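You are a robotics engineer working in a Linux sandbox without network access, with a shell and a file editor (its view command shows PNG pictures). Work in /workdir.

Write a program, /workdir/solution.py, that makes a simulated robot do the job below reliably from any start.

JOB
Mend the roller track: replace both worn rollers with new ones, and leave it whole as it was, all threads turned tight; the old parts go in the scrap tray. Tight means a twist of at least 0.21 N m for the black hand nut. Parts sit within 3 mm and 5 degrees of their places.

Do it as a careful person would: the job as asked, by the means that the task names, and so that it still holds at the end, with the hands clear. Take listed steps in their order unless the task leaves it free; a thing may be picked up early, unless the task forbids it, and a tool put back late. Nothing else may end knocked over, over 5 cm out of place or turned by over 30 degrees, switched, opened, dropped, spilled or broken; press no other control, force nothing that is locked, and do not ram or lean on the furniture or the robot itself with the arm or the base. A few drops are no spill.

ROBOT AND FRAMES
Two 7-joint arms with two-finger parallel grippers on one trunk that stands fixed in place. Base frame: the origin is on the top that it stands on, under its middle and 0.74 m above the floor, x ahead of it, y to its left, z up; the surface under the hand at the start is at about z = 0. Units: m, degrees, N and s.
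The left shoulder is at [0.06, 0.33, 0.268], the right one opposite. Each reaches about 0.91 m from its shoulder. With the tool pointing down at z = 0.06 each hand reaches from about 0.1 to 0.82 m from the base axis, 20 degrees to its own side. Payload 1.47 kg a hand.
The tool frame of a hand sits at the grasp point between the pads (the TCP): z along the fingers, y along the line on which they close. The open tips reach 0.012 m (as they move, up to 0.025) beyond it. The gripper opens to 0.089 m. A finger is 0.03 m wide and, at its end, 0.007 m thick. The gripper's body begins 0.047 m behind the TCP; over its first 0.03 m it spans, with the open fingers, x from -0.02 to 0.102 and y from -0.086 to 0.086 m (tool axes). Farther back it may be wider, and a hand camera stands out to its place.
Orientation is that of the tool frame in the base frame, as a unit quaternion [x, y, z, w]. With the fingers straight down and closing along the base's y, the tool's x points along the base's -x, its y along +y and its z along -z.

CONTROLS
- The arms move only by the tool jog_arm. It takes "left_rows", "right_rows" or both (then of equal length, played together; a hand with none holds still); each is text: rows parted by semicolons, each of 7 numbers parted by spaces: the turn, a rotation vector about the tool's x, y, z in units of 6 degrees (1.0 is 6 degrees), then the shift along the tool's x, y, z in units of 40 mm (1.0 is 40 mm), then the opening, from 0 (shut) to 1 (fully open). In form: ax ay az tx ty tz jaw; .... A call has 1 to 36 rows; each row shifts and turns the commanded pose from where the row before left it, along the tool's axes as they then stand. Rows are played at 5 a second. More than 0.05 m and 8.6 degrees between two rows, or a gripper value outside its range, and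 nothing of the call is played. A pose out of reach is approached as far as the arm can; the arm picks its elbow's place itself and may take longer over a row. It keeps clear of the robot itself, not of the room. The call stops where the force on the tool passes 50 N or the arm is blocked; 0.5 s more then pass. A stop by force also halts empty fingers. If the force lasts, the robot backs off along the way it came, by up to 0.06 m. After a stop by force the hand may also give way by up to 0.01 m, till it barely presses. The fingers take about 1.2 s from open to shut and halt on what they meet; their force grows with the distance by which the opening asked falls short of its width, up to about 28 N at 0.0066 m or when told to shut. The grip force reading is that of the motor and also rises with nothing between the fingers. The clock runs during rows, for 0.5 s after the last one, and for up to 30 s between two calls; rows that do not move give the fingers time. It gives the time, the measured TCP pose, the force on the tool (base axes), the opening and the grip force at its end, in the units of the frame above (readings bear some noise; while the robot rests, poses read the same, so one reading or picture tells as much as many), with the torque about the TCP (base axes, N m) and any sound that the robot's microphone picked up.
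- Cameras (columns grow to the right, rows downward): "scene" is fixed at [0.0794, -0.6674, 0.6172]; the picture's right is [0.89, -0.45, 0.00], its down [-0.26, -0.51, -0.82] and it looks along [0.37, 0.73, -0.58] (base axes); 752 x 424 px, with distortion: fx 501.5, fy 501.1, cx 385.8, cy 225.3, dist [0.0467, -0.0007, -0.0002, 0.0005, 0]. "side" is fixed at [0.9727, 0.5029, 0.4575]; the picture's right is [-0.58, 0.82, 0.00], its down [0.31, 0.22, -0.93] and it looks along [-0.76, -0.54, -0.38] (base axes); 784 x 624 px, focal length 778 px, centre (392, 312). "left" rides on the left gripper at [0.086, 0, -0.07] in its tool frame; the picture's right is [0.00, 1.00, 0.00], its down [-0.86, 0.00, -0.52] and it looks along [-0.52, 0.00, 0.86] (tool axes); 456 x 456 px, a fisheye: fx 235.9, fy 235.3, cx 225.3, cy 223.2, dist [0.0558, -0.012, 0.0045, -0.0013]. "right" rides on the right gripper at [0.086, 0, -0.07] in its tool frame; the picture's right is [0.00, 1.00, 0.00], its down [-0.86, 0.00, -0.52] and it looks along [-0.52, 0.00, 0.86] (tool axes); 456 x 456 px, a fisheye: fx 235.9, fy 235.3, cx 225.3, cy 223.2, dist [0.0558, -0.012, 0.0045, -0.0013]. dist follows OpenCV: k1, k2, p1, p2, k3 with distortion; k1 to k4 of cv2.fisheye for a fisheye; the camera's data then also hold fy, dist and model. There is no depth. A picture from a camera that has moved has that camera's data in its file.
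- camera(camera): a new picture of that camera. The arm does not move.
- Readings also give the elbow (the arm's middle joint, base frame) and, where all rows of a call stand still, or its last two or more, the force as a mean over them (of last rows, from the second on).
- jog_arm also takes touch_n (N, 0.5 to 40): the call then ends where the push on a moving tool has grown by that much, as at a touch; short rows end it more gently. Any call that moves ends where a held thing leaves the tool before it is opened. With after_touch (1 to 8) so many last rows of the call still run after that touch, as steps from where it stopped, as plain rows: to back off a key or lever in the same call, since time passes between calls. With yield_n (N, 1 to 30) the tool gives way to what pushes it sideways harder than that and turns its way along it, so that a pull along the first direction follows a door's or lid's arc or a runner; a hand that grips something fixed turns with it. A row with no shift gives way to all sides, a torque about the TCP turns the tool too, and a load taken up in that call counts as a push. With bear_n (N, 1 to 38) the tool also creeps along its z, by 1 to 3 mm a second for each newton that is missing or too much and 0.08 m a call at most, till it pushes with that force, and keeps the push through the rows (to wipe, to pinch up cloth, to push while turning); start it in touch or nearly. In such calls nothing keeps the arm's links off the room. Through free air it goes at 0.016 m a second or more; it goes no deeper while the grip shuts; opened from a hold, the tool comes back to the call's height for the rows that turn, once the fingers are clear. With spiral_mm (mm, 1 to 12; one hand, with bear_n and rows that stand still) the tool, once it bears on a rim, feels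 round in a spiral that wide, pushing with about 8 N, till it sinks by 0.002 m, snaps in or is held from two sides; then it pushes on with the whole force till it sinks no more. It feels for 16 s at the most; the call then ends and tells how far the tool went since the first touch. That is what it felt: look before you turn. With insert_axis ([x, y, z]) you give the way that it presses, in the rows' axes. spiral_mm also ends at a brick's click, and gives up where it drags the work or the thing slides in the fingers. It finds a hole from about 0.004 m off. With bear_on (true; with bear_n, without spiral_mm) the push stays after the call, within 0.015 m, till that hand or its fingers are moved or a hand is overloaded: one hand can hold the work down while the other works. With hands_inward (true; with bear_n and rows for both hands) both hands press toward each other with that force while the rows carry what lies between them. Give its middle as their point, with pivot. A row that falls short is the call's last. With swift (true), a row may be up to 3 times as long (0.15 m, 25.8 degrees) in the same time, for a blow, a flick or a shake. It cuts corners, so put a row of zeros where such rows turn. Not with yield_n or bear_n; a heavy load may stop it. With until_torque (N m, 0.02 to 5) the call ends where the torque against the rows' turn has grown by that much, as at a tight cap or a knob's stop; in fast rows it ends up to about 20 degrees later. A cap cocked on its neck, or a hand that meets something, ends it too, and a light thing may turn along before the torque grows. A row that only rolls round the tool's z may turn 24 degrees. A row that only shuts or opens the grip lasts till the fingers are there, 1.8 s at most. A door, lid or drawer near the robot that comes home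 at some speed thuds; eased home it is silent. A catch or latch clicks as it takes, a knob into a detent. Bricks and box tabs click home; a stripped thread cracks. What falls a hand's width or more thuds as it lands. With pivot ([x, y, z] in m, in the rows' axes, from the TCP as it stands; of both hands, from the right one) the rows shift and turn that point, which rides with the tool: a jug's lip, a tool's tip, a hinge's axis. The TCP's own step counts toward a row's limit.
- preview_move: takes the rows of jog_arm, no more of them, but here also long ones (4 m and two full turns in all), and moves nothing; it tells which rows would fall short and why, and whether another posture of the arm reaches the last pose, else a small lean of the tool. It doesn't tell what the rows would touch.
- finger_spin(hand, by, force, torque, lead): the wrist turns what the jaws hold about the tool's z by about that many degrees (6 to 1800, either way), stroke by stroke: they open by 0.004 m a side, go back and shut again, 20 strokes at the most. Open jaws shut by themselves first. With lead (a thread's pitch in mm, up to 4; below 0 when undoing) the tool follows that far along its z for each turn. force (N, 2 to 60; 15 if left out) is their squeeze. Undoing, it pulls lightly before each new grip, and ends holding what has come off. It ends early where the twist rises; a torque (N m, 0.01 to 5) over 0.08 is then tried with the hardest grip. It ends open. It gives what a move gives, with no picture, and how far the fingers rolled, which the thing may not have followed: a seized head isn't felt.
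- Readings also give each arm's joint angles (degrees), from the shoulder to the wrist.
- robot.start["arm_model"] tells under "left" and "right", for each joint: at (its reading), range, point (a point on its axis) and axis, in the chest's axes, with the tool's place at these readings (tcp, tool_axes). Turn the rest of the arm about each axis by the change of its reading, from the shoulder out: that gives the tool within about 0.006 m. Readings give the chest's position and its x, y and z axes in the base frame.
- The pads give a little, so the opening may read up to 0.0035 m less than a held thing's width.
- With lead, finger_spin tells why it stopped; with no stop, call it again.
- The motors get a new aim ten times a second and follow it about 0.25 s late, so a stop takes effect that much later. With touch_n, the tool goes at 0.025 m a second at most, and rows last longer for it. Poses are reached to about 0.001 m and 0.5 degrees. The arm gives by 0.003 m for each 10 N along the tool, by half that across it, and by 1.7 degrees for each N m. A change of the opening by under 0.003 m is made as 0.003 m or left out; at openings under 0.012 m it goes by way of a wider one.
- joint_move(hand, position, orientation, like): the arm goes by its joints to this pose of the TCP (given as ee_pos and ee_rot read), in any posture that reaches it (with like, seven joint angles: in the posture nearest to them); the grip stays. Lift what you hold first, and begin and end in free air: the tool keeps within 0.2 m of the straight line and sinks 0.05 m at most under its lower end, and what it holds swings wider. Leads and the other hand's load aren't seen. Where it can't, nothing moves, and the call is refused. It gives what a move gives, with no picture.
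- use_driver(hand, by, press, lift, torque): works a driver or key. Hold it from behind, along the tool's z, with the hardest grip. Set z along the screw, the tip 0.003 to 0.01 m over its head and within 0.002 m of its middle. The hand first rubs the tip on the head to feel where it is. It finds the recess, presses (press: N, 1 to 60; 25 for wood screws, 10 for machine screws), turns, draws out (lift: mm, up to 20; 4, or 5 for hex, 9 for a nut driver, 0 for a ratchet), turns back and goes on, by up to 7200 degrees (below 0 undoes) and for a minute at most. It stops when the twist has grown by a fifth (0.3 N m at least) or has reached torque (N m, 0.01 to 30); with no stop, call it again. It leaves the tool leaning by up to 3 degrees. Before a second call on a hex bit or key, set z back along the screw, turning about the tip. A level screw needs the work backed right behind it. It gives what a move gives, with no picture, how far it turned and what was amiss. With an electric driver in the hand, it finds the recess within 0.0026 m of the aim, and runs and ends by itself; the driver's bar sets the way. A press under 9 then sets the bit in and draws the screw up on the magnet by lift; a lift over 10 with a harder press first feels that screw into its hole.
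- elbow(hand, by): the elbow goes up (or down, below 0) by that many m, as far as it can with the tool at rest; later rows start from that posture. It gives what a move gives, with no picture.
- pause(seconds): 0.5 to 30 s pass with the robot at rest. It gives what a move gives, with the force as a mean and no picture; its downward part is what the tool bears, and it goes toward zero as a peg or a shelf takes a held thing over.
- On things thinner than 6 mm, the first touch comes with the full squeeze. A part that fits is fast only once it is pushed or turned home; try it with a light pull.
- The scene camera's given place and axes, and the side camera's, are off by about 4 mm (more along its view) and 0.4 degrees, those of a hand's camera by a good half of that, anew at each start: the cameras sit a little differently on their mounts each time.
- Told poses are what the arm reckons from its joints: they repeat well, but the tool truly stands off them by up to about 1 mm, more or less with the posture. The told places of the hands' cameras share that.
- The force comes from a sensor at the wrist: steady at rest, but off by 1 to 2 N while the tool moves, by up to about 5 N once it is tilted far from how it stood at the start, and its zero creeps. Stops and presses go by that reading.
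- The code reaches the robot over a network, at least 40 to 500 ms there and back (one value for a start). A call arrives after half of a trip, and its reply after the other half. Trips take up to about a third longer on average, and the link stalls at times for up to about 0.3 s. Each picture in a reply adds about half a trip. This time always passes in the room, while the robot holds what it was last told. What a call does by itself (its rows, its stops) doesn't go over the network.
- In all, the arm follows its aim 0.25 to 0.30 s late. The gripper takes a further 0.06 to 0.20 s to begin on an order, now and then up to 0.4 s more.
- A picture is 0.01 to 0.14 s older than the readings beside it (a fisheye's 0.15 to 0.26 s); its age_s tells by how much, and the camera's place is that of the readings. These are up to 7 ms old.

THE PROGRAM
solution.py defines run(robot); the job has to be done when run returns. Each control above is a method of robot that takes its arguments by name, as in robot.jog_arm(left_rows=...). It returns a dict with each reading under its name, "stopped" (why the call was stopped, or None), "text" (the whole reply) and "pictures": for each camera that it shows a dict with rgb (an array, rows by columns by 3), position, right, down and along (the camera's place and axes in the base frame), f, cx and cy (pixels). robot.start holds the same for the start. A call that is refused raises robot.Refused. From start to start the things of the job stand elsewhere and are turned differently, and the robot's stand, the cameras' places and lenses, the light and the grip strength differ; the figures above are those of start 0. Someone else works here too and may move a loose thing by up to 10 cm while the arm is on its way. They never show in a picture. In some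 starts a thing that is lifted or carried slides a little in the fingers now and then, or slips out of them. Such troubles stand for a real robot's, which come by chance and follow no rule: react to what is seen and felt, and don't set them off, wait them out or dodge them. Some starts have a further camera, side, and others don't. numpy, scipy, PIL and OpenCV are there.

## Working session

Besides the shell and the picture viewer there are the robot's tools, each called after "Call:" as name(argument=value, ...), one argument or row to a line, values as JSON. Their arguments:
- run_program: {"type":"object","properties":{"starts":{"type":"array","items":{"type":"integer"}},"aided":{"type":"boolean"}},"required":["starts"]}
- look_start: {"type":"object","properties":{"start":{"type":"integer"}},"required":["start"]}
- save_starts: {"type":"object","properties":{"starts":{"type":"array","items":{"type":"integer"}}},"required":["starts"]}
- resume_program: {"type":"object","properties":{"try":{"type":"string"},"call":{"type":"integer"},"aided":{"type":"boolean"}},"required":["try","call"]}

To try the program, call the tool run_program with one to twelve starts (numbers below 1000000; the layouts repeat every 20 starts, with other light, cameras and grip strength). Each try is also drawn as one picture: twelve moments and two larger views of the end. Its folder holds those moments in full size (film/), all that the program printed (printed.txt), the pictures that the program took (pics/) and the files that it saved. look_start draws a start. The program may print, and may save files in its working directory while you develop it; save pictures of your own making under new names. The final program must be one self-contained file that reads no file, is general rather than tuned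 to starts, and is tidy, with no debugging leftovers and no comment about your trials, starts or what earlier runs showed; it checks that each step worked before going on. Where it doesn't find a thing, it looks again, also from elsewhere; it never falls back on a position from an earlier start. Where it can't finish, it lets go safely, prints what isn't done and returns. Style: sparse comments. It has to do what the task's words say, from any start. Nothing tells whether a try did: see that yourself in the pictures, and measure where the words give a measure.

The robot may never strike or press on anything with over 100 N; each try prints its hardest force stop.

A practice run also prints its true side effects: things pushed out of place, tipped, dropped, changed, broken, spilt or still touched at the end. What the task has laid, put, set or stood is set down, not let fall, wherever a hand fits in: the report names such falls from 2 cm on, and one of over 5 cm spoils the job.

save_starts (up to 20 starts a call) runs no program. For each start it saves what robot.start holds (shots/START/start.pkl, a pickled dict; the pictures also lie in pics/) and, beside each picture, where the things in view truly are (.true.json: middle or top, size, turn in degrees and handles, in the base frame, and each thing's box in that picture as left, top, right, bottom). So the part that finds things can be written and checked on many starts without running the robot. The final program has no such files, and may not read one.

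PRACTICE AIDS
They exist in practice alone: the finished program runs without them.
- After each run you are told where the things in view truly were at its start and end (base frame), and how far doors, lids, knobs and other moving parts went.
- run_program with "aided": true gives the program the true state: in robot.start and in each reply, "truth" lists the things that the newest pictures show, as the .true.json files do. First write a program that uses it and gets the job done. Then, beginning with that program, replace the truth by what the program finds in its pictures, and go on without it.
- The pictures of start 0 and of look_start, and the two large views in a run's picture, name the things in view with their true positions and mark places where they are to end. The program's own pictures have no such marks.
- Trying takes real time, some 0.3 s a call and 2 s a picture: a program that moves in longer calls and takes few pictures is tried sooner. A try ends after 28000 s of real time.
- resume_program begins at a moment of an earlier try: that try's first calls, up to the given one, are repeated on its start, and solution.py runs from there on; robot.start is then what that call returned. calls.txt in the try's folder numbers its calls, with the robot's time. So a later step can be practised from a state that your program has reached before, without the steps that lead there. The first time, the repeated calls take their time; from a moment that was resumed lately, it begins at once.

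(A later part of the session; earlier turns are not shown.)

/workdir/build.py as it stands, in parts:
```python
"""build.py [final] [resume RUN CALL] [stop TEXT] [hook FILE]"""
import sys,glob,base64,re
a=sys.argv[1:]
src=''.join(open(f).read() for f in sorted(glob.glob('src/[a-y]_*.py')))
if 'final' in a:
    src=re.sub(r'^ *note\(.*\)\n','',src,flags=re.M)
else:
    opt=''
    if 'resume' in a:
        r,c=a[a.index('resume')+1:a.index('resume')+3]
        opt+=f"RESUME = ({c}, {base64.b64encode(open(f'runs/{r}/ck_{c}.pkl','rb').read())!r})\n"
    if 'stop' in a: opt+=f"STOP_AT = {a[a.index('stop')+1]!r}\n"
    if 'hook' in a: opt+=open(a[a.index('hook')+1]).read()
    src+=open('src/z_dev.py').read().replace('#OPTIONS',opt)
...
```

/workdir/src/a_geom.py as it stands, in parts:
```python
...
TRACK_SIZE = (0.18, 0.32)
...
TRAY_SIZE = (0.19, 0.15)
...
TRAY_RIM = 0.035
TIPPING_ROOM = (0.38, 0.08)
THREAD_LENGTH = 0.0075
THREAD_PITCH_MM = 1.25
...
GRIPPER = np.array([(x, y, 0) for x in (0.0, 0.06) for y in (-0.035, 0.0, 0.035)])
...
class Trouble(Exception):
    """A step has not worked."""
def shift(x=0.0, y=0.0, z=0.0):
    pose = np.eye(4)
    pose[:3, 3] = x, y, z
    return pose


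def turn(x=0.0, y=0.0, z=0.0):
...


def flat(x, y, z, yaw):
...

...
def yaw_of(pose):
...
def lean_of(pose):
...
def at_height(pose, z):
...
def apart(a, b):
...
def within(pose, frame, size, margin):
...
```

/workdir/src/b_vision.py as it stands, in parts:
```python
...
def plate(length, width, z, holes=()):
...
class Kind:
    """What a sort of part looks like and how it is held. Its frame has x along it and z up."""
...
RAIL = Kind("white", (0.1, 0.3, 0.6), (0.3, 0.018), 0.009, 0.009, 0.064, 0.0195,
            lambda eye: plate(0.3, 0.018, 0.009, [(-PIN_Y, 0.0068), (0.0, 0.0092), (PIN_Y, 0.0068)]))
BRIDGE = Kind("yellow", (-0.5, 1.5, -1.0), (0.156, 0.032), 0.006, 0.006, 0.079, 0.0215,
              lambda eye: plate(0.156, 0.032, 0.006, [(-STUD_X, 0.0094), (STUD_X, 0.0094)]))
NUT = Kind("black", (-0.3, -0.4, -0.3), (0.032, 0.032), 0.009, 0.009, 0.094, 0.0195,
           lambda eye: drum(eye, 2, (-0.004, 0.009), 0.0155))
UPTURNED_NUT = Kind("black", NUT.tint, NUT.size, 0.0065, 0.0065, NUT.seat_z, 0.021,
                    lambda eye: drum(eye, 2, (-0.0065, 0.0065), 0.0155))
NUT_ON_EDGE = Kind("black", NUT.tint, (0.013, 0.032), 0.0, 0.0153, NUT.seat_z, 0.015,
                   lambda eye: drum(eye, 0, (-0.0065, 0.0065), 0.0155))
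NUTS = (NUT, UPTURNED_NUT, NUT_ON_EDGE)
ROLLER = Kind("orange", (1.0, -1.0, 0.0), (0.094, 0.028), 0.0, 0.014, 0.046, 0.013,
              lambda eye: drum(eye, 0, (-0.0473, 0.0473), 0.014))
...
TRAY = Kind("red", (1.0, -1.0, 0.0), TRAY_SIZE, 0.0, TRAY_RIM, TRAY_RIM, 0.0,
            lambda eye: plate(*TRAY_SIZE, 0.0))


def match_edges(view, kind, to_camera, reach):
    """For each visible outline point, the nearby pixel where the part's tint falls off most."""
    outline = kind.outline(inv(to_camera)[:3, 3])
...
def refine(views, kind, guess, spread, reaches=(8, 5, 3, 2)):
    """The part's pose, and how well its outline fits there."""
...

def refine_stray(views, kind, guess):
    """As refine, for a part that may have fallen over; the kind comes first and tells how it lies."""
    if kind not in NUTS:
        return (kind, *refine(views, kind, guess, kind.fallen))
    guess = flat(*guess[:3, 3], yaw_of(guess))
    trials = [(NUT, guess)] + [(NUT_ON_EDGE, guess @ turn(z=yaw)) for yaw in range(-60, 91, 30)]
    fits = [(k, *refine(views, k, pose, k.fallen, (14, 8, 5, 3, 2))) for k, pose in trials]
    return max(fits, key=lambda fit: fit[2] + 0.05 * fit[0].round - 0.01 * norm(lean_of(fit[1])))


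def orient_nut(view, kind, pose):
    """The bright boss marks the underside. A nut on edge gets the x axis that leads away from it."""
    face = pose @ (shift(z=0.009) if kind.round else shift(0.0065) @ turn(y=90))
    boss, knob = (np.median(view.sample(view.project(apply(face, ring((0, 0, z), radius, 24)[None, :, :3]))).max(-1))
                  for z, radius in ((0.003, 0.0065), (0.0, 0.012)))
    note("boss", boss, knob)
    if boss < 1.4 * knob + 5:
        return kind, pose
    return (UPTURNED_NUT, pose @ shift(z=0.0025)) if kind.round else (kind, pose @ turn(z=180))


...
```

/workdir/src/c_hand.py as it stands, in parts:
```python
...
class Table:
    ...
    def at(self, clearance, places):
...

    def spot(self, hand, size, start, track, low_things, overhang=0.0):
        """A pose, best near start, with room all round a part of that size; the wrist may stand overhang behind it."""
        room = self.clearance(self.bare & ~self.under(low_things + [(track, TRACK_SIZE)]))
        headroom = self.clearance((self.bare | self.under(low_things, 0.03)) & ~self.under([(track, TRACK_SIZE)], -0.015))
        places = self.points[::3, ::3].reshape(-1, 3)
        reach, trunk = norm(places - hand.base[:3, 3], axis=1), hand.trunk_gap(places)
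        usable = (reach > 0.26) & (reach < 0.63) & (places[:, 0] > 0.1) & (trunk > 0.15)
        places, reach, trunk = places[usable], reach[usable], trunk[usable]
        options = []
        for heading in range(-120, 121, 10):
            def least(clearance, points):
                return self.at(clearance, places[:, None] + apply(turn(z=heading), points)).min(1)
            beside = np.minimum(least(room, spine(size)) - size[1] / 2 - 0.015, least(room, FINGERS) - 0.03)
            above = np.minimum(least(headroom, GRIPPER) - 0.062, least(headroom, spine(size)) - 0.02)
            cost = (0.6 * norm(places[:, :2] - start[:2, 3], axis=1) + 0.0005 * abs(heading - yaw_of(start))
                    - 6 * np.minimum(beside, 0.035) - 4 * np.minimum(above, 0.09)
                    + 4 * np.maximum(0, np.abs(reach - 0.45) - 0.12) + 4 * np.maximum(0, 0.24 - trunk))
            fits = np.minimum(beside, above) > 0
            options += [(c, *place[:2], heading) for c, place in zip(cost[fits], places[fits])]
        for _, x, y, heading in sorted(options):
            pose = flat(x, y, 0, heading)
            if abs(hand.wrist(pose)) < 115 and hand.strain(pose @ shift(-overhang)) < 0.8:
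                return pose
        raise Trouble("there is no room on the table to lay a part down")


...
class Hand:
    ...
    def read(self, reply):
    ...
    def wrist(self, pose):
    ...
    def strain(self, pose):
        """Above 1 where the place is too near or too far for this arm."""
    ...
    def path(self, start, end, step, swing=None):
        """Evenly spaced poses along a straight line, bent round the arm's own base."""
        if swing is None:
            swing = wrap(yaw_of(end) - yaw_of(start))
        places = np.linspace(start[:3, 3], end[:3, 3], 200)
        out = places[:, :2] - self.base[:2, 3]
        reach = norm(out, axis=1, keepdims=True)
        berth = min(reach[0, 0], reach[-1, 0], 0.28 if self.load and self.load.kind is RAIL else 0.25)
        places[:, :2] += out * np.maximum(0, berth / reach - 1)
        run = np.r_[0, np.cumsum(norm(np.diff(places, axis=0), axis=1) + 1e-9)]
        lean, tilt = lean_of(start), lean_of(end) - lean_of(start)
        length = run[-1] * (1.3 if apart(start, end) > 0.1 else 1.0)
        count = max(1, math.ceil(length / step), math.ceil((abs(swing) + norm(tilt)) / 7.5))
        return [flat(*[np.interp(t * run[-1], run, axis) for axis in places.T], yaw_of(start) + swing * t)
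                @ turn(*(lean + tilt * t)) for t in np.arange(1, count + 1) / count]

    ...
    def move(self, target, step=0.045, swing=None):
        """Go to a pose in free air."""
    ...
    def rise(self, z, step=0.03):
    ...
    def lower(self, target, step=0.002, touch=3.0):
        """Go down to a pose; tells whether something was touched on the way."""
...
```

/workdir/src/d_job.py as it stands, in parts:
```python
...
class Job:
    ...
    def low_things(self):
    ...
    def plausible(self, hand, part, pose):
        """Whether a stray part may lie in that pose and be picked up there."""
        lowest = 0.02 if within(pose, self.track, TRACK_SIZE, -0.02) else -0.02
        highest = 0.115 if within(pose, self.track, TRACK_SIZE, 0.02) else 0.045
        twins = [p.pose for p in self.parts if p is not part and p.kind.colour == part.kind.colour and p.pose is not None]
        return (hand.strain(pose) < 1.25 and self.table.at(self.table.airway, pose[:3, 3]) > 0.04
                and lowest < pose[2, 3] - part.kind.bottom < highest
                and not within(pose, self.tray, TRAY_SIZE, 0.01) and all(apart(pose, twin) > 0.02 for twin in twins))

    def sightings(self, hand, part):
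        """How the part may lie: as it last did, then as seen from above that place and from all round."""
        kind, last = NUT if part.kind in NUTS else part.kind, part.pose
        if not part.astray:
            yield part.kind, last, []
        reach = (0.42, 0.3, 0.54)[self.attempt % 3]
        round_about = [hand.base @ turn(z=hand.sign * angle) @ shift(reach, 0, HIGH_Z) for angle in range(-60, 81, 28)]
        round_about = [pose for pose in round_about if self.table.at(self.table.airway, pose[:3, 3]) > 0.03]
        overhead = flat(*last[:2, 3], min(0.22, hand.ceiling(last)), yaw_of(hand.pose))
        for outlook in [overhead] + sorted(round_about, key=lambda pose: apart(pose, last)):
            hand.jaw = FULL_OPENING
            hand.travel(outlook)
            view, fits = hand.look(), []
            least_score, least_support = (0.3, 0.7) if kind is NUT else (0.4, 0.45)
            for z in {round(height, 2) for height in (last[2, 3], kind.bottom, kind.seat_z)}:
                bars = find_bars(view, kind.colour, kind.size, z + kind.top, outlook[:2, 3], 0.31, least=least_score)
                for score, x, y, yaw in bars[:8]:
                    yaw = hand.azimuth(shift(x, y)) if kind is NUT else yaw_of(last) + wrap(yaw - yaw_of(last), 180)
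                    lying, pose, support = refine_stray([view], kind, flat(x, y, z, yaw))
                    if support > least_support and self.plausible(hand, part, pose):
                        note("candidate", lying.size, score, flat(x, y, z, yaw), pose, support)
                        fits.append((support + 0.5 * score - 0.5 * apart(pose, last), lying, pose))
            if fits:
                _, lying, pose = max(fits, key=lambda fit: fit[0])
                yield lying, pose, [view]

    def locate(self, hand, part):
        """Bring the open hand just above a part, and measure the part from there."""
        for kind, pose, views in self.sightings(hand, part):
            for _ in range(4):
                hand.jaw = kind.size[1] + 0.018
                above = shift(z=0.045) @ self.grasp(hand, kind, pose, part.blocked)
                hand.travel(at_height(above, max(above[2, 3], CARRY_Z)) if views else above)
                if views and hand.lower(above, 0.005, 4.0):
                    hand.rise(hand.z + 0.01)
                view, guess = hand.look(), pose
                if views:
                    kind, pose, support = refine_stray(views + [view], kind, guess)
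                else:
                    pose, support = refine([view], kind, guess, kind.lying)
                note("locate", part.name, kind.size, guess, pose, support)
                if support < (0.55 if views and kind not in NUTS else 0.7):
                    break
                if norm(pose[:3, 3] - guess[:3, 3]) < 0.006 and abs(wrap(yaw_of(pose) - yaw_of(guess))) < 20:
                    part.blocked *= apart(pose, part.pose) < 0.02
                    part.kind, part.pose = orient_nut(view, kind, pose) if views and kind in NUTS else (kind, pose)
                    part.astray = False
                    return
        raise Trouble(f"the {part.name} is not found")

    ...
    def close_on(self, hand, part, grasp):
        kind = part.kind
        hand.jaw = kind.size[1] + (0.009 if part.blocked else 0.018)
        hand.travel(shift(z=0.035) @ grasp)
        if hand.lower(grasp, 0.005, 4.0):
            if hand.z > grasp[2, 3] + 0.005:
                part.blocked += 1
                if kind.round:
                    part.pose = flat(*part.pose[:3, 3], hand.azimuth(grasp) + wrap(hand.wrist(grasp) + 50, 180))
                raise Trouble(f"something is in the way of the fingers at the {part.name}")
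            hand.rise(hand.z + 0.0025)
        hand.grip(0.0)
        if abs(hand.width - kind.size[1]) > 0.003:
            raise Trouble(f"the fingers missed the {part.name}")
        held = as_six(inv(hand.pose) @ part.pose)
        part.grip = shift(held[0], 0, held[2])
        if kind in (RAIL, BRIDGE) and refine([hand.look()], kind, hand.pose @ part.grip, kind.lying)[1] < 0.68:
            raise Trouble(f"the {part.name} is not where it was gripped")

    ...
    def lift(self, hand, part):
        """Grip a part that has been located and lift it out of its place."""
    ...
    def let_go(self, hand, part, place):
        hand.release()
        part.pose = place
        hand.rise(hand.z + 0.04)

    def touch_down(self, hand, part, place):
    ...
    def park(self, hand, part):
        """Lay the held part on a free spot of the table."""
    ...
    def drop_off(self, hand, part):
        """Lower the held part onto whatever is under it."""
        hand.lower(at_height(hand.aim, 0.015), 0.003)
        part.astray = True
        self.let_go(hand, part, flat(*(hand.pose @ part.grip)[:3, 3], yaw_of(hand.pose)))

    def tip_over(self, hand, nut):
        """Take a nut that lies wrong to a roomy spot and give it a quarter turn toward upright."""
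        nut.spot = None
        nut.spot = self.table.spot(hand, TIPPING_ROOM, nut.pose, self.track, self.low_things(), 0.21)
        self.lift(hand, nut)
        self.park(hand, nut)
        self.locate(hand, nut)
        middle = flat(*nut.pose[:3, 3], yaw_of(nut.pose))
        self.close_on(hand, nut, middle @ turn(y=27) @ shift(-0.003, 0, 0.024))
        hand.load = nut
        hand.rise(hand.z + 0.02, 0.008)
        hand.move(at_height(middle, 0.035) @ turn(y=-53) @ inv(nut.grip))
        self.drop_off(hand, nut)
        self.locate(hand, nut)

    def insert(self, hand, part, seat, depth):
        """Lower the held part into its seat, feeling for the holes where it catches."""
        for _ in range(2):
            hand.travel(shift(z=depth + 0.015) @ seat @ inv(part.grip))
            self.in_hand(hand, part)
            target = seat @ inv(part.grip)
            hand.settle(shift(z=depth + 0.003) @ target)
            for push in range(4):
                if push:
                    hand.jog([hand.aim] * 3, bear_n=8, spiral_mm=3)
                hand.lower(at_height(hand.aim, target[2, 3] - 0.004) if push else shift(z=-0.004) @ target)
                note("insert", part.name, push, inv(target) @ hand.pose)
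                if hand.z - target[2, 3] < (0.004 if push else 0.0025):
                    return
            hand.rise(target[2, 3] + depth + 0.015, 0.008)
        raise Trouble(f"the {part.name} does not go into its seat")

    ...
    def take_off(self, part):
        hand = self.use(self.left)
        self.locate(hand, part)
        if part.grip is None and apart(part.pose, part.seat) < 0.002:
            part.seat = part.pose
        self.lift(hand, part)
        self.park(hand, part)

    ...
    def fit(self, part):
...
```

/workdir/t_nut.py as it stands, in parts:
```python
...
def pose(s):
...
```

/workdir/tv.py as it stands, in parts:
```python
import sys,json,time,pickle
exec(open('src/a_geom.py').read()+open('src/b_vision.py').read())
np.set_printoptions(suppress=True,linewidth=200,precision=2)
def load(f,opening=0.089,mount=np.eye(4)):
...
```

```bash
cd /workdir && python3 - <<'E'
def sub(f,*pairs):
    s=open(f).read()
    for a,b in pairs:
        assert s.count(a)==1,(a,s.count(a))
        s=s.replace(a,b)
    open(f,'w').write(s)
sub('src/a_geom.py',('TIPPING_ROOM = (0.38, 0.08)\n',''))
s=open('src/b_vision.py').read()
old=s[s.index('def refine_stray'):s.index('def orient_nut')]
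sub('src/b_vision.py',(old,'''def refine_stray(views, kind, guess):
    """As refine, for a part that may have fallen over; the kind comes first and tells how it lies."""
    trials = [(kind, guess)]
    if kind in RAILS:
        trials = [(RAIL, guess), (RAIL_ON_SIDE, guess)]
    elif kind in NUTS:
        level = flat(*guess[:3, 3], yaw_of(guess))
        trials = [(NUT, level)] + [(NUT_ON_EDGE, level @ turn(z=yaw)) for yaw in range(-60, 91, 30)]
    fits = [(k, *refine(views, k, pose, k.fallen, (14, 8, 5, 3, 2))) for k, pose in trials]
    return max(fits, key=lambda fit: fit[2] + {NUT: 0.05, RAIL: 0.18}.get(fit[0], 0) - 0.01 * norm(lean_of(fit[1])))


'''),
('BRIDGE = Kind(','''RAIL_ON_SIDE = Kind("white", RAIL.tint, RAIL.size, 0.009, 0.009, RAIL.seat_z, RAIL.grip_z,
                    lambda eye: plate(0.3, 0.018, 0.009))
BRIDGE = Kind('''),
('NUTS = (NUT, UPTURNED_NUT, NUT_ON_EDGE)\n',''),
('''            lambda eye: plate(*TRAY_SIZE, 0.0))
''','''            lambda eye: plate(*TRAY_SIZE, 0.0))
RAILS = (RAIL, RAIL_ON_SIDE)
NUTS = (NUT, UPTURNED_NUT, NUT_ON_EDGE)
UPRIGHT = {RAIL_ON_SIDE: RAIL, UPTURNED_NUT: NUT, NUT_ON_EDGE: NUT}
'''))
sub('src/c_hand.py',
('''low_things, overhang=0.0):
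        """A pose, best near start, with room all round a part of that size; the wrist may stand overhang behind it."""
''','''low_things, wrist=(0, 0, 0)):
        """A pose, best near start, with room for a part of that size and for a hand that leans out to wrist."""
        gripper = np.vstack([GRIPPER, np.linspace((0, 0, 0), wrist, 4)])
'''),
('least(headroom, GRIPPER)','least(headroom, gripper)'),
('hand.strain(pose @ shift(-overhang))','hand.strain(pose @ shift(*wrist))'),
('self.load.kind is RAIL','self.load.kind in RAILS'))
s=open('src/d_job.py').read()
old=s[s.index('    def tip_over'):s.index('    def insert')]
sub('src/d_job.py',(old,'''    def tip_over(self, hand, part):
        """Take a part that lies wrong to a roomy spot and give it a quarter turn toward upright."""
        if part.kind in NUTS:
            room, grasp, lean = (0.38, 0.08), turn(y=27) @ shift(-0.003, 0, 0.024), turn(y=-53)
        else:
            room, grasp, lean = (0.34, 0.12), shift(z=0.0265), turn(x=-60)
        part.spot = None
        part.spot = self.table.spot(hand, room, part.pose, self.track, self.low_things(), lean[:3, 2] * 0.25)
        self.lift(hand, part)
        self.park(hand, part)
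        self.locate(hand, part)
        middle = flat(*part.pose[:3, 3], yaw_of(part.pose))
        self.close_on(hand, part, middle @ grasp)
        hand.load = part
        hand.rise(hand.z + 0.04, 0.008)
        hand.move(at_height(middle, 0.05) @ lean @ inv(part.grip))
        self.drop_off(hand, part)
        self.locate(hand, part)

    def locate_upright(self, hand, part):
        self.locate(hand, part)
        for _ in range(3):
            if part.kind in UPRIGHT:
                self.tip_over(hand, part)
        if part.kind in UPRIGHT:
            raise Trouble(f"the {part.name} is not upright")

'''),
('''        self.locate(hand, nut)
        for _ in range(3):
            if nut.kind is not NUT:
                self.tip_over(hand, nut)
        if nut.kind is not NUT:
            raise Trouble(f"the {nut.name} is not upright")
''','''        self.locate_upright(hand, nut)
'''),
('''        self.locate(hand, part)
        self.lift(hand, part)
        self.insert(''','''        self.locate_upright(hand, part)
        self.lift(hand, part)
        self.insert('''),
('NUT if part.kind in NUTS else part.kind, part.pose','UPRIGHT.get(part.kind, part.kind), part.pose'),
('''        lowest = 0.02 if within(pose, self.track, TRACK_SIZE, -0.02) else -0.02
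''','''        on_track = 0.047 if part.kind in RAILS else 0.02
        lowest = on_track if within(pose, self.track, TRACK_SIZE, -0.02) else -0.02
'''),
('''                if support < (0.55 if views and kind not in NUTS else 0.7):
                    break
''','''                if support < (0.55 if views and kind not in NUTS else 0.7):
                    break
                if views and not self.plausible(hand, part, pose):
                    break
'''),
('if kind in (RAIL, BRIDGE) and','if kind in (*RAILS, BRIDGE) and'),
('''        part.pose = place
        hand.rise(hand.z + 0.04)
''','''        part.pose = place
        hand.move(hand.aim @ shift(z=0.04), 0.03)
'''),
('''        hand.lower(at_height(hand.aim, 0.015), 0.003)
''','''        if hand.lower(at_height(hand.aim, 0.015), 0.003):
            hand.rise(hand.z + 0.006 * abs(hand.pose[2, 1]))
'''))
E
grep -n '## STEP' runs/018_start{0,9,13}/log.txt | tail -30 | cut -c1-100; sed -n '/DROP far rail/,$p' runs/018_start13/log.txt | grep '^##' | cut -c1-170 | head -12
```

```text
runs/018_start0/log.txt:190:## STEP take off the near rail at call 147 cpu 26.860
runs/018_start0/log.txt:215:## STEP take off the near rail at call 165 cpu 35.258
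runs/018_start9/log.txt:1:## STEP find the track, the tray and the new rollers at call 0 cpu 0.450
runs/018_start9/log.txt:42:## STEP take off the near nut at call 30 cpu 9.429
runs/018_start9/log.txt:65:## STEP take off the far nut at call 49 cpu 9.864
runs/018_start9/log.txt:90:## STEP take off the bridge at call 70 cpu 10.286
runs/018_start9/log.txt:116:## STEP take off the near rail at call 91 cpu 10.610
runs/018_start9/log.txt:142:## STEP take off the far rail at call 112 cpu 10.882
runs/018_start9/log.txt:168:## STEP find the worn rollers at call 133 cpu 11.179
runs/018_start9/log.txt:175:## STEP scrap the first worn roller at call 138 cpu 11.246
runs/018_start9/log.txt:204:## STEP scrap the second worn roller at call 160 cpu 14.938
runs/018_start9/log.txt:233:## STEP fit the first new roller at call 182 cpu 18.657
runs/018_start9/log.txt:262:## STEP fit the second new roller at call 204 cpu 18.986
runs/018_start9/log.txt:290:## STEP fit the far rail at call 226 cpu 19.303
runs/018_start9/log.txt:321:## STEP fit the near rail at call 251 cpu 19.686
runs/018_start9/log.txt:339:## STEP fit the near rail at call 265 cpu 19.915
runs/018_start9/log.txt:356:## STEP fit the near rail at call 276 cpu 25.253
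runs/018_start9/log.txt:367:## STEP fit the near rail at call 284 cpu 25.384
runs/018_start9/log.txt:378:## STEP fit the near rail at call 292 cpu 25.493
runs/018_start13/log.txt:1:## STEP find the track, the tray and the new rollers at call 0 cpu 0.524
runs/018_start13/log.txt:43:## STEP take off the near nut at call 31 cpu 9.612
runs/018_start13/log.txt:66:## STEP take off the far nut at call 50 cpu 10.064
runs/018_start13/log.txt:91:## STEP take off the bridge at call 71 cpu 10.468
runs/018_start13/log.txt:109:## STEP take off the bridge at call 85 cpu 10.679
runs/018_start13/log.txt:139:## STEP take off the near rail at call 108 cpu 13.099
runs/018_start13/log.txt:165:## STEP take off the far rail at call 129 cpu 13.452
runs/018_start13/log.txt:183:## STEP take off the far rail at call 143 cpu 13.698
runs/018_start13/log.txt:200:## STEP take off the far rail at call 154 cpu 20.341
runs/018_start13/log.txt:229:## STEP take off the far rail at call 173 cpu 29.790
runs/018_start13/log.txt:254:## STEP take off the far rail at call 188 cpu 38.243
## DROP far rail 0 16 <376.1 129.9 340.9 | 0.1 -0.2 -84.7>
## TROUBLE take off the far rail test drop
## STEP take off the far rail at call 143 cpu 13.698
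## candidate [0.300 0.018] 0.811 <368.1 365.9 60.0 | 0.0 0.0 -90.0> <367.3 374.5 48.1 | 0.0 3.0 -89.9> 0.596
## candidate [0.300 0.018] 0.769 <342.1 -2.1 60.0 | 0.0 0.0 -90.0> <340.0 -0.5 46.1 | -0.0 5.5 -90.7> 0.792
## candidate [0.300 0.018] 0.585 <366.1 365.9 10.0 | 0.0 0.0 -90.0> <365.1 359.0 2.9 | 0.0 0.9 -89.7> 0.576
## locate far rail [0.300 0.018] <340.0 -0.5 46.1 | -0.0 5.5 -90.7> <339.3 0.1 45.8 | 0.0 1.0 -89.8> 0.754
## TROUBLE take off the far rail something is in the way of the fingers at the far rail
## STEP take off the far rail at call 154 cpu 20.341
## locate far rail [0.300 0.018] <339.3 0.1 45.8 | 0.0 1.0 -89.8> <338.8 1.2 46.3 | 0.0 1.0 -89.8> 0.635
## candidate [0.300 0.018] 0.752 <223.3 -1.9 50.0 | 0.0 0.0 -90.0> <225.8 -2.6 54.4 | -0.0 -0.1 -89.7> 0.777
## candidate [0.300 0.018] 0.737 <339.3 -1.9 50.0 | 0.0 0.0 -90.0> <339.1 -0.8 55.3 | -0.0 -1.4 -89.8> 0.780
```

```bash
cd /workdir && cat > sub.py <<'E'
def sub(f,*pairs):
    s=open(f).read()
    for a,b in pairs:
        assert s.count(a)==1,(a,s.count(a))
        s=s.replace(a,b)
    open(f,'w').write(s)
E
python3 - <<'E'
from sub import sub
sub('src/d_job.py',('on_track = 0.047','on_track = 0.05'),
('''        twins = [p.pose for p in self.parts if p is not part and p.kind.colour == part.kind.colour and p.pose is not None]
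        return (hand.strain(pose) < 1.25 and self.table.at(self.table.airway, pose[:3, 3]) > 0.04
                and lowest < pose[2, 3] - part.kind.bottom < highest
                and not within(pose, self.tray, TRAY_SIZE, 0.01) and all(apart(pose, twin) > 0.02 for twin in twins))
''','''        taken = [(self.tray, TRAY_SIZE)]
        taken += [(other.pose, other.kind.size) for other in self.parts
                  if other is not part and other.kind.colour == part.kind.colour and other.pose is not None]
        return (hand.strain(pose) < 1.25 and self.table.at(self.table.airway, pose[:3, 3]) > 0.04
                and lowest < pose[2, 3] - part.kind.bottom < highest
                and not any(within(pose, *thing, 0.005) for thing in taken))
'''))
E
python3 build.py resume 018_start9 265 stop 'fit the bridge'
```

```text
1240 lines
```

Call:
resume_program(
  try="018_start9",
  call=265,
  aided=true,
)

```text
start 9: the program ran to its end; ended at 1014 s after 66 calls; force stops 0; side effects: none; picture: runs/019_start9/film.png
truly, at the start (base frame, m): orange roller middle [0.33, 0.23, 0.046], turned -90.0 degrees; orange roller middle [0.228, 0.432, 0.025], turned -93.0 degrees; orange roller middle [0.33, 0.126, 0.046], turned -90.0 degrees; orange roller middle [0.224, 0.372, 0.025], turned -93.0 degrees; orange roller middle [0.33, 0.022, 0.046], turned -90.0 degrees; orange roller middle [0.33, -0.03, 0.046], turned -90.0 degrees; white guide rail middle [0.271, 0.1, 0.064], turned -90.0 degrees; white guide rail middle [0.389, 0.1, 0.064], turned -90.0 degrees; yellow sensor bridge middle [0.33, 0.1, 0.089], turned -90.0 degrees; black hand nut middle [0.271, 0.1, 0.094], turned -90.0 degrees; black hand nut middle [0.389, 0.1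, 0.094], turned -90.0 degrees; worn roller middle [0.33, 0.178, 0.046], turned -90.0 degrees; worn roller middle [0.33, 0.074, 0.046], turned -90.0 degrees; scrap top [0.266, -0.203, 0.004], turned -54.0 degrees; roller cradle middle [0.226, 0.402, 0.014], turned -93.0 degrees; scrap tray middle [0.266, -0.203, 0.018], turned -54.0 degrees
truly, at the end (base frame, m): orange roller middle [0.33, 0.23, 0.046], turned -90.0 degrees; orange roller middle [0.33, 0.178, 0.046], turned -90.0 degrees; orange roller middle [0.33, 0.126, 0.046], turned -90.0 degrees; orange roller middle [0.329, 0.074, 0.046], turned -90.0 degrees; orange roller middle [0.33, 0.022, 0.046], turned -90.0 degrees; orange roller middle [0.33, -0.03, 0.046], turned -90.0 degrees; white guide rail middle [0.27, 0.099, 0.064], turned -90.0 degrees; white guide rail middle [0.39, 0.1, 0.064], turned -90.0 degrees; yellow sensor bridge middle [0.186, 0.65, 0.016], turned -90.0 degrees; black hand nut middle [0.411, 0.62, 0.009], turned -93.0 degrees; black hand nut middle [0.471, 0.455, 0.009], turned -80.0 degrees; worn roller middle [0.282, -0.225, 0.018], turned -53.0 degrees; worn roller middle [0.249, -0.179, 0.018], turned -53.0 degrees; scrap top [0.266, -0.203, 0.004], turned -54.0 degrees; scrap tray middle [0.266, -0.203, 0.018], turned -54.0 degrees; roller cradle middle [0.226, 0.402, 0.014], turned -93.0 degrees
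```

```bash
cd /workdir && cat runs/019_start9/log.txt | grep -v 'elbow\|STEP' | sed -E 's/^   TRUE.* (rail\[[^ ]* [^ ]* [^ ]*) (rail\[[^ ]* [^ ]* [^ ]*).*/   TRUE \1 \2/; s/ M\[[^]]*\]//; s/; the commanded.*//' | cut -c1-170
```

```text
267 [880] l jog_ar ft_rows=2 <320.2 224.9 221.0 | -0.2 0.0 -79.6> F[-1.3, -0.5, 0.6] w0.0799 g0 q[-39 151 -53]  
269 [881] l camera  <320.5 224.7 220.9 | -0.3 0.0 -79.6> F[-1.4, -0.4, 0.8] w0.0888 g0 q[-38 151 -53]  
   TRUE rail[352, 323, 46]@-82/92 rail[390, 100, 64]@-90/0
## candidate [0.300 0.018] 0.754 <360.6 260.8 60.0 | 0.0 0.0 -78.0> <356.5 250.9 83.2 | 0.1 -5.3 -79.9> 0.750
## candidate [0.300 0.018] 0.784 <352.6 344.8 10.0 | 0.0 0.0 -80.0> <352.0 330.1 32.3 | 0.1 -11.7 -81.3> 1.000
270 [890] l jog_ar ft_rows=4 <351.6 333.1 155.1 | -0.1 -11.7 -81.4> F[-1.8, -0.1, 0.6] w0.036 g0 q[-36 159 -80]  
271 [893] l jog_ar ft_rows=12,touch_n=4.0 <351.2 333.3 96.4 | -0.2 -11.7 -81.4> F[-1.5, -0.3, 0.8] w0.036 g0 q[-27 163 -84]  
273 [894] l camera  <351.2 333.2 96.4 | -0.1 -11.7 -81.4> F[-1.7, -0.3, 0.7] w0.036 g0 q[-27 163 -84]  
   TRUE rail[352, 323, 46]@-82/92 rail[390, 100, 64]@-90/0
## locate near rail [0.300 0.018] <352.0 330.1 32.3 | 0.1 -11.7 -81.3> <350.6 324.5 44.4 | 0.2 -14.1 -81.8> 1.000
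274 [896] l jog_ar ft_rows=2 <350.0 328.5 155.1 | 0.3 -13.9 -81.8> F[-1.4, 0.2, 0.8] w0.036 g0 q[-37 159 -81]  
275 [899] l jog_ar ft_rows=10,touch_n=4.0 <350.0 329.4 108.5 | -0.0 -14.0 -81.8> F[-1.4, -0.4, 0.7] w0.036 g0 q[-30 163 -85]  
277 [901] l camera  <349.9 329.4 108.4 | 0.1 -14.0 -81.8> F[-1.8, -0.2, 0.5] w0.036 g0 q[-30 163 -85]  
   TRUE rail[352, 323, 46]@-82/92 rail[390, 100, 64]@-90/0
## locate near rail [0.300 0.018] <350.6 324.5 44.4 | 0.2 -14.1 -81.8> <350.7 324.7 44.2 | 0.2 -14.1 -81.8> 1.000
278 [903] l jog_ar ft_rows=1 <349.2 329.7 98.4 | -0.0 -14.0 -81.8> F[-1.6, 0.2, 0.3] w0.036 g0 q[-28 164 -86]  
279 [906] l jog_ar ft_rows=8,touch_n=4.0 <349.6 329.1 62.9 | -0.0 -14.0 -81.8> F[-1.8, -0.1, 0.7] w0.036 g0 q[-20 166 -91]  
280 [907] l jog_ar ft_rows=1 <349.6 329.2 62.9 | -0.0 -14.0 -81.8> F[-1.5, 0.3, 0.7] w0.0181 g28 q[-21 166 -91]  
282 [909] l camera  <349.6 329.2 62.9 | -0.0 -14.0 -81.8> F[-1.6, 0.3, 0.7] w0.0181 g28 q[-21 166 -91]  
   TRUE rail[351, 323, 46]@-82/90 rail[390, 100, 64]@-90/0
283 [912] l jog_ar ft_rows=7 <349.9 329.1 113.1 | 0.1 -13.9 -81.8> F[-1.7, -0.2, -0.6] w0.0181 g28 q[-31 163 -84]  
284 [915] l jog_ar ft_rows=8 <350.1 329.5 339.5 | -0.0 -14.0 -81.8> F[-1.8, 0.0, -1.0] w0.0181 g28 q[-43 133 -76]  
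285 [921] l jog_ar ft_rows=28 <560.4 604.7 338.0 | 0.2 -0.3 109.8> F[-1.5, -0.4, -0.4] w0.0181 g28 q[21 73 76]  
286 [924] l jog_ar ft_rows=6 <561.6 604.3 75.1 | -0.1 0.5 110.2> F[-1.3, 0.0, 0.1] w0.0181 g28 q[ 31 102  72]  
288 [925] l camera  <560.7 603.7 73.5 | 0.1 0.5 110.2> F[-1.4, -0.2, -0.3] w0.0181 g28 q[ 31 103  72]  
   TRUE rail[561, 604, 55]@110/91 rail[390, 100, 64]@-90/0
## in hand near rail <-0.0 0.0 -19.3 | 0.0 0.0 0.0> <3.7 0.3 -17.0 | -0.0 -0.0 0.2> 1.000
##    level <-3.1 0.3 -19.3 | -0.0 -0.0 0.2> 1.000
289 [928] l jog_ar ft_rows=8,touch_n=3.0 <558.8 607.1 37.1 | 0.0 0.0 109.6> F[-1.3, -0.5, -0.3] w0.0181 g28 q[ 35 104  71]  
290 [931] l jog_ar ft_rows=9,touch_n=3.0 <559.3 607.3 26.9 | 0.0 0.2 109.5> F[-1.1, -0.4, 0.9] w0.0181 g28 q[ 36 103  70] stopped in row 7 (left hand): TOUCH
## down near rail <-0.7 0.2 -1.4 | 0.0 0.2 -0.2>
291 [932] l jog_ar ft_rows=1 <559.2 607.1 26.8 | -0.1 -0.2 109.6> F[-1.5, -0.5, 1.2] w0.0295 g0 q[ 36 104  71]  
292 [934] l jog_ar ft_rows=2 <558.7 607.3 67.5 | -0.2 -0.3 109.6> F[-1.8, -0.5, 0.7] w0.0295 g0 q[ 32 103  72]  
293 [935] l jog_ar ft_rows=1 <559.6 605.0 73.3 | -0.3 -0.2 110.1> F[-1.3, -0.1, 0.8] w0.0356 g0 q[ 31 103  73]  
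295 [937] l camera  <559.6 605.0 73.3 | -0.3 -0.2 110.1> F[-1.4, -0.3, 0.9] w0.0356 g0 q[ 31 103  73]  
   TRUE rail[559, 608, 9]@110/90 rail[390, 100, 64]@-90/0
## locate near rail [0.300 0.018] <560.0 605.0 9.0 | 0.0 0.0 110.0> <558.5 608.0 9.2 | 0.0 -0.0 109.9> 1.000
296 [938] l jog_ar ft_rows=1 <558.7 607.8 71.2 | 0.3 0.1 110.1> F[-1.5, -0.3, 0.7] w0.0356 g0 q[ 32 102  72]  
297 [941] l jog_ar ft_rows=8,touch_n=4.0 <558.6 608.1 35.2 | 0.5 0.1 110.1> F[-1.4, -0.5, 1.2] w0.0356 g0 q[ 36 103  71]  
298 [943] l jog_ar ft_rows=1 <558.5 608.1 35.6 | 0.0 0.2 110.1> F[-1.3, -0.7, 1.1] w0.0181 g28 q[ 35 103  71]  
300 [944] l camera  <558.5 608.1 35.6 | 0.0 0.2 110.1> F[-1.3, -0.5, 1.0] w0.0181 g28 q[ 35 103  71]  
   TRUE rail[559, 608, 9]@110/90 rail[390, 100, 64]@-90/0
301 [947] l jog_ar ft_rows=6 <558.3 607.9 75.8 | 0.0 0.2 110.1> F[-1.5, -0.4, -0.4] w0.0181 g28 q[ 31 103  72]  
302 [950] l jog_ar ft_rows=9 <536.4 601.4 63.5 | -60.0 -0.0 109.7> F[-0.7, -0.5, 0.5] w0.0181 g28 q[ 62 143  31]  
303 [954] l jog_ar ft_rows=17,touch_n=3.0 <536.8 599.8 30.4 | -59.8 -0.0 109.7> F[-0.5, -0.9, 1.9] w0.0181 g28 q[ 67 140  30] stopped in row 14 (left hand): TOUCH
304 [955] l jog_ar ft_rows=1 <536.5 600.2 35.8 | -59.9 0.0 109.8> F[-0.5, -0.6, 0.1] w0.0181 g29 q[ 66 140  31]  
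305 [956] l jog_ar ft_rows=1 <536.6 600.1 36.0 | -59.9 -0.0 109.8> F[-0.6, -0.3, 1.3] w0.0295 g0 q[ 66 140  31]  
306 [958] l jog_ar ft_rows=2 <504.1 588.6 56.0 | -60.1 -0.1 109.8> F[-0.3, -0.4, 1.2] w0.0295 g0 q[ 62 149  32]  
307 [960] l jog_ar ft_rows=4 <503.9 588.2 154.7 | -60.1 0.0 109.9> F[-0.5, -0.4, 1.6] w0.0888 g0 q[ 42 154  39]  
308 [962] l jog_ar ft_rows=9 <556.8 609.2 219.5 | -0.3 -0.2 110.1> F[-1.3, -0.2, 0.7] w0.0888 g0 q[26 93 94]  
310 [964] l camera  <558.0 607.7 219.7 | -0.3 -0.2 110.0> F[-1.2, -0.7, 0.7] w0.0888 g0 q[26 93 94]  
   TRUE rail[582, 617, 9]@110/0 rail[390, 100, 64]@-90/0
## candidate [0.300 0.018] 0.938 <576.0 623.9 20.0 | 0.0 0.0 110.0> <579.6 617.0 8.3 | -0.0 -0.2 110.2> 1.000
## candidate [0.300 0.018] 0.972 <580.0 615.9 10.0 | 0.0 0.0 110.0> <579.6 617.0 8.2 | -0.0 -0.2 110.2> 1.000
## candidate [0.300 0.018] 0.767 <560.0 657.9 60.0 | 0.0 0.0 110.0> <565.4 647.4 41.2 | -0.0 3.2 109.9> 0.882
311 [972] l jog_ar ft_rows=2 <579.7 616.1 154.8 | 0.2 -0.1 110.0> F[-1.2, -0.2, 0.7] w0.036 g0 q[35 91 97]  
312 [977] l jog_ar ft_rows=17,touch_n=4.0 <579.8 616.0 73.4 | 0.2 -0.1 110.0> F[-1.4, -0.3, 1.1] w0.036 g0 q[ 41  95 100]  
314 [978] l camera  <579.8 616.4 73.8 | 0.2 -0.1 110.0> F[-1.4, -0.3, 1.0] w0.036 g0 q[ 41  95 100]  
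   TRUE rail[582, 617, 9]@110/0 rail[390, 100, 64]@-90/0
## locate near rail [0.300 0.018] <579.6 617.0 8.2 | -0.0 -0.2 110.2> <580.1 617.1 8.6 | -0.0 -0.2 110.2> 1.000
315 [980] l jog_ar ft_rows=1 <580.0 616.9 63.4 | 0.2 -0.1 110.0> F[-1.1, -0.7, 0.8] w0.036 g0 q[ 42  95 100]  
316 [982] l jog_ar ft_rows=8,touch_n=4.0 <580.4 617.2 28.3 | -0.2 -0.1 110.4> F[-1.0, -0.6, 0.8] w0.036 g0 q[ 45  96 102]  
317 [984] l jog_ar ft_rows=1 <580.5 617.2 28.2 | -0.3 -0.1 110.4> F[-1.3, -0.6, 1.0] w0.0181 g28 q[ 45  96 102]  
319 [986] l camera  <580.5 617.2 28.2 | -0.3 -0.1 110.4> F[-1.4, -0.7, 1.2] w0.0181 g28 q[ 45  96 102]  
   TRUE rail[581, 617, 9]@110/0 rail[390, 100, 64]@-90/0
320 [988] l jog_ar ft_rows=7 <580.1 616.9 77.8 | -0.2 -0.1 110.4> F[-1.1, -0.6, -0.7] w0.0181 g28 q[ 40  95 100]  
321 [991] l jog_ar ft_rows=9 <580.5 617.0 340.0 | 0.0 -0.3 110.4> F[-1.3, -1.0, -0.4] w0.0181 g28 q[32 63 93]  
322 [998] l jog_ar ft_rows=27 <269.9 101.2 340.1 | 0.1 0.2 -89.7> F[-0.8, -0.3, -0.2] w0.0181 g28 q[-48 126 -73]  
323 [1000] l jog_ar ft_rows=5 <269.8 101.3 141.5 | 0.0 0.2 -89.6> F[-1.5, -0.3, -0.4] w0.0181 g28 q[-45 153 -76]  
325 [1001] l camera  <269.7 100.7 141.9 | 0.0 0.2 -89.6> F[-1.4, -0.5, -0.3] w0.0181 g28 q[-45 153 -76]  
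   TRUE rail[270, 100, 123]@-90/1 rail[390, 100, 64]@-90/0
## in hand near rail <-0.0 0.0 -19.6 | 0.0 0.0 0.0> <-0.4 -0.4 -19.2 | 0.0 -0.8 0.3> 0.984
##    level <-0.5 -0.4 -19.6 | 0.0 0.0 0.3> 0.881
326 [1003] l jog_ar ft_rows=2 <270.5 100.1 130.2 | -0.0 0.2 -90.2> F[-1.2, -0.7, -0.3] w0.0181 g28 q[-44 154 -77]  
327 [1009] l jog_ar ft_rows=26,touch_n=3.0 <270.4 100.0 83.5 | -0.2 0.0 -90.0> F[-1.3, -0.4, 1.4] w0.0181 g28 q[-37 156 -78] stopped in row 26 (left hand): TOUCH
## insert near rail 0 <0.1 -0.4 -0.3 | -0.2 -0.1 0.0>
328 [1011] l jog_ar ft_rows=1 <270.4 99.9 83.4 | -0.1 -0.1 -90.2> F[-1.1, -0.7, 0.8] w0.0295 g0 q[-37 156 -78]  
329 [1012] l jog_ar ft_rows=2 <270.4 99.9 123.6 | 0.0 -0.2 -90.2> F[-1.0, -0.8, 0.8] w0.0295 g0 q[-42 154 -76]  
331 [1014] l camera  <270.4 100.0 123.6 | -0.1 -0.1 -90.2> F[-1.1, -0.9, 0.9] w0.0295 g0 q[-42 154 -76]  
   TRUE rail[270, 99, 64]@-90/0 rail[390, 100, 64]@-90/0
## seated near rail <0.6 -0.3 0.0 | 0.0 -0.1 -0.0> 0.906
## END [fit the bridge]
```

```bash
cd /workdir && python3 build.py resume 018_start13 143 stop 'find the worn'; grep '## STEP' runs/018_start0/log.txt | cut -c1-70
```

```text
1240 lines
## STEP find the track, the tray and the new rollers at call 0 cpu 0.4
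## STEP take off the near nut at call 31 cpu 9.275
## STEP take off the far nut at call 50 cpu 9.690
## STEP take off the bridge at call 70 cpu 10.129
## STEP take off the near rail at call 91 cpu 10.595
## STEP take off the near rail at call 105 cpu 10.802
## STEP take off the near rail at call 129 cpu 20.104
## STEP take off the near rail at call 147 cpu 26.860
## STEP take off the near rail at call 165 cpu 35.258
```

Call:
resume_program(
  try="018_start13",
  call=143,
  aided=true,
)

```text
start 13: the program ran to its end; ended at 1054 s after 149 calls; force stops 0; side effects: none; picture: runs/020_start13/film.png
truly, at the start (base frame, m): orange roller middle [0.28, 0.13, 0.046], turned -90.0 degrees; orange roller middle [0.232, 0.331, 0.025], turned -106.0 degrees; orange roller middle [0.28, 0.026, 0.046], turned -90.0 degrees; orange roller middle [0.215, 0.273, 0.025], turned -106.0 degrees; orange roller middle [0.28, -0.078, 0.046], turned -90.0 degrees; orange roller middle [0.28, -0.13, 0.046], turned -90.0 degrees; white guide rail middle [0.221, 0.0, 0.064], turned -90.0 degrees; white guide rail middle [0.339, 0.0, 0.064], turned -90.0 degrees; yellow sensor bridge middle [0.28, 0.0, 0.089], turned -90.0 degrees; black hand nut middle [0.221, 0.0, 0.094], turned -90.0 degrees; black hand nut middle [0.339, 0.0, 0.094], turned -90.0 degrees; worn roller middle [0.28, 0.078, 0.046], turned -90.0 degrees; worn roller middle [0.28, -0.026, 0.046], turned -90.0 degrees; scrap top [0.318, -0.326, 0.004], turned -71.0 degrees; scrap tray middle [0.318, -0.326, 0.018], turned -71.0 degrees; leaflet middle [0.57, 0.049, 0.133], turned -86.0 degrees
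truly, at the end (base frame, m): orange roller middle [0.28, 0.13, 0.046], turned -90.0 degrees; orange roller middle [0.232, 0.331, 0.025], turned -106.0 degrees; orange roller middle [0.28, 0.026, 0.046], turned -90.0 degrees; orange roller middle [0.215, 0.273, 0.025], turned -106.0 degrees; orange roller middle [0.28, -0.078, 0.046], turned -90.0 degrees; orange roller middle [0.28, -0.13, 0.046], turned -90.0 degrees; white guide rail middle [0.366, 0.456, 0.009], turned -90.0 degrees; white guide rail middle [0.455, 0.061, 0.009], turned -87.0 degrees; yellow sensor bridge middle [0.26, 0.591, 0.016], turned -150.0 degrees; black hand nut middle [0.441, 0.395, 0.009], turned 30.0 degrees; black hand nut middle [0.41, 0.56, 0.009], turned -101.0 degrees; worn roller middle [0.28, 0.078, 0.046], turned -90.0 degrees; worn roller middle [0.28, -0.026, 0.046], turned -90.0 degrees; scrap top [0.318, -0.326, 0.004], turned -71.0 degrees; circlip carton middle [0.6, -0.635, 0.045], turned -98.0 degrees; scrap tray middle [0.318, -0.326, 0.018], turned -71.0 degrees
While trying to take off the far rail: the far rail is not found
While trying to take off the far rail: the far rail is not found
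While trying to take off the far rail: the far rail is not found
While trying to take off the far rail: the far rail is not found
While trying to take off the far rail: the far rail is not found
Not done: take off the far rail; find the worn rollers; scrap the first worn roller; scrap the second worn roller; fit the first new roller; fit the second new roller; fit the far rail; fit the near rail; fit the bridge; tighten the near nut; tighten the far nut; check the finished track
```

```bash
cd /workdir && cat > sh.sh <<'E'
#!/bin/bash
# sh.sh RUN FROM TO : notes and stops
sed -n "/$2/,/${3:-ZZZZ}/p" runs/$1/log.txt | grep -v 'elbow\|rows=[0-9]* <\|camera\|TRUE' | sed -E 's/ M\[[^]]*\]//; s/; the commanded.*//; s/ cpu.*//' | cut -c1-${4:-170}
E
chmod +x sh.sh; ./sh.sh 020_start13 STEP
```

```text
## STEP take off the far rail at call 143
## candidate [0.300 0.018] 0.529 <228.4 3.0 60.0 | 0.0 0.0 -90.0> <230.4 5.0 63.1 | -0.3 8.9 -93.8> 0.695
## candidate [0.300 0.018] 0.602 <204.4 7.0 10.0 | 0.0 0.0 -90.0> <205.4 11.5 9.1 | -0.4 -10.1 -85.1> 0.780
154 [668] l jog_ar ft_rows=17,touch_n=4.0 <204.9 14.8 113.9 | 0.0 -10.2 -85.0> F[-0.8, 0.1, -0.4] w0.0355 g0 q[-30 157 -54] stopped in row 11 (left hand): TOUCH
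## locate far rail [0.300 0.018] <205.4 11.5 9.1 | -0.4 -10.1 -85.1> <208.9 17.5 16.7 | -0.9 -14.1 -83.0> 0.394
## candidate [0.300 0.018] 0.496 <218.0 -187.8 10.0 | 0.0 0.0 -90.0> <219.8 -183.1 16.4 | -0.0 4.1 -90.2> 0.721
164 [693] l jog_ar ft_rows=15,touch_n=4.0 <219.4 -185.2 81.3 | -0.3 4.3 -90.3> F[-0.4, 0.1, 0.2] w0.0365 g0 q[-41 104 -41]  
## locate far rail [0.300 0.018] <219.8 -183.1 16.4 | -0.0 4.1 -90.2> <219.9 -183.3 10.1 | 0.0 4.6 -89.7> 0.328
## TROUBLE take off the far rail the far rail is not found
## STEP take off the far rail at call 179
## candidate [0.300 0.018] 0.897 <340.0 -7.7 60.0 | 0.0 0.0 -90.0> <340.4 -8.0 62.2 | -0.0 -1.5 -89.6> 0.898
## candidate [0.300 0.018] 0.823 <206.0 94.3 10.0 | 0.0 0.0 -90.0> <206.5 88.9 10.4 | -0.1 -3.7 -88.2> 0.868
191 [778] l jog_ar ft_rows=6,touch_n=4.0 <340.3 -7.5 126.6 | -0.0 -1.5 -89.9> F[-0.8, -0.2, 0.1] w0.036 g0 q[-12 133 -53]  
## locate far rail [0.300 0.018] <340.4 -8.0 62.2 | -0.0 -1.5 -89.6> <339.0 0.2 47.3 | -0.0 0.8 -89.8> 0.822
## TROUBLE take off the far rail the far rail is not found
## STEP take off the far rail at call 197
## candidate [0.300 0.018] 0.440 <342.1 7.9 60.0 | 0.0 0.0 -92.0> <347.8 5.9 62.6 | -0.1 -2.7 -88.4> 0.873
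204 [815] l jog_ar ft_rows=6,touch_n=4.0 <348.1 6.4 127.6 | 0.0 -3.0 -88.4> F[-0.3, 0.2, -0.3] w0.0355 g0 q[  0 136 -43]  
## locate far rail [0.300 0.018] <347.8 5.9 62.6 | -0.1 -2.7 -88.4> <345.1 5.7 57.9 | -0.1 -4.6 -87.5> 0.547
## candidate [0.300 0.018] 0.528 <640.2 379.4 60.0 | 0.0 0.0 -136.0> <638.0 380.3 53.3 | -0.3 -8.3 -132.4> 0.578
## candidate [0.300 0.018] 0.515 <600.2 365.4 10.0 | 0.0 0.0 -136.0> <599.7 364.7 9.9 | -0.0 1.0 -136.3> 0.492
213 [839] l jog_ar ft_rows=8,touch_n=4.0 <640.8 382.9 117.3 | 0.1 -8.6 -132.5> F[-0.2, 0.2, -0.6] w0.0355 g0 q[  39   88 -127]  
## locate far rail [0.300 0.018] <638.0 380.3 53.3 | -0.3 -8.3 -132.4> <638.1 380.6 52.8 | -0.3 -8.4 -132.4> 0.249
## candidate [0.300 0.018] 0.466 <342.0 170.3 10.0 | 0.0 0.0 -90.0> <340.9 177.4 16.7 | 0.0 -6.3 -90.3> 0.500
222 [864] l jog_ar ft_rows=15,touch_n=4.0 <341.1 178.7 81.1 | -0.1 -6.2 -90.3> F[-0.4, 0.2, -0.1] w0.0365 g0 q[-21 159 -92]  
## locate far rail [0.300 0.018] <340.9 177.4 16.7 | 0.0 -6.3 -90.3> <339.1 181.6 38.0 | -0.0 -4.2 -89.9> 0.466
## TROUBLE take off the far rail the far rail is not found
## STEP take off the far rail at call 234
## candidate [0.300 0.018] 0.482 <344.1 7.9 60.0 | 0.0 0.0 -90.0> <345.2 6.1 60.2 | -0.0 -3.2 -88.5> 0.911
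241 [920] l jog_ar ft_rows=7,touch_n=4.0 <345.1 7.7 124.9 | -0.3 -3.0 -88.2> F[-0.3, 0.2, -0.2] w0.0355 g0 q[-41 132 -78]  
## locate far rail [0.300 0.018] <345.2 6.1 60.2 | -0.0 -3.2 -88.5> <339.1 4.9 45.4 | -0.0 0.3 -89.8> 0.908
## candidate [0.300 0.018] 0.523 <228.4 3.0 60.0 | 0.0 0.0 -90.0> <231.0 5.1 64.4 | -0.3 9.0 -93.8> 0.746
## candidate [0.300 0.018] 0.609 <204.4 7.0 10.0 | 0.0 0.0 -90.0> <210.0 7.1 19.1 | -0.0 -1.5 -89.0> 0.855
250 [943] l jog_ar ft_rows=15,touch_n=4.0 <209.8 6.4 84.6 | 0.2 -1.6 -89.2> F[-0.3, 0.1, 0.0] w0.036 g0 q[-63 146 -74]  
## locate far rail [0.300 0.018] <210.0 7.1 19.1 | -0.0 -1.5 -89.0> <210.9 7.6 21.0 | -0.0 0.4 -89.9> 0.412
## candidate [0.300 0.018] 0.494 <218.0 -187.8 10.0 | 0.0 0.0 -90.0> <220.2 -183.4 16.7 | -0.0 3.8 -90.1> 0.721
259 [966] l jog_ar ft_rows=15,touch_n=4.0 <219.9 -184.7 81.6 | -0.1 3.8 -90.0> F[-0.3, 0.1, 0.1] w0.036 g0 q[-51 104 -48]  
## locate far rail [0.300 0.018] <220.2 -183.4 16.7 | -0.0 3.8 -90.1> <220.6 -184.4 14.6 | 0.0 2.5 -89.5> 0.443
## TROUBLE take off the far rail the far rail is not found
## STEP take off the far rail at call 274
## candidate [0.300 0.018] 0.896 <340.0 -7.7 60.0 | 0.0 0.0 -90.0> <340.5 -7.9 62.8 | -0.0 -1.6 -89.6> 0.873
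## candidate [0.300 0.018] 0.845 <206.0 94.3 10.0 | 0.0 0.0 -90.0> <204.1 78.5 5.5 | -0.5 -11.4 -84.9> 0.788
286 [1042] l jog_ar ft_rows=6,touch_n=4.0 <340.6 -6.9 127.7 | 0.2 -1.5 -89.4> F[-0.2, 0.3, 0.0] w0.0365 g0 q[-23 132 -63]  
## locate far rail [0.300 0.018] <340.5 -7.9 62.8 | -0.0 -1.6 -89.6> <339.1 -0.3 48.2 | -0.0 0.7 -89.8> 0.835
## TROUBLE take off the far rail the far rail is not found
## END [take off the far rail]
```

```bash
cd /workdir && python3 build.py resume 018_start0 105
```

```text
1239 lines
```

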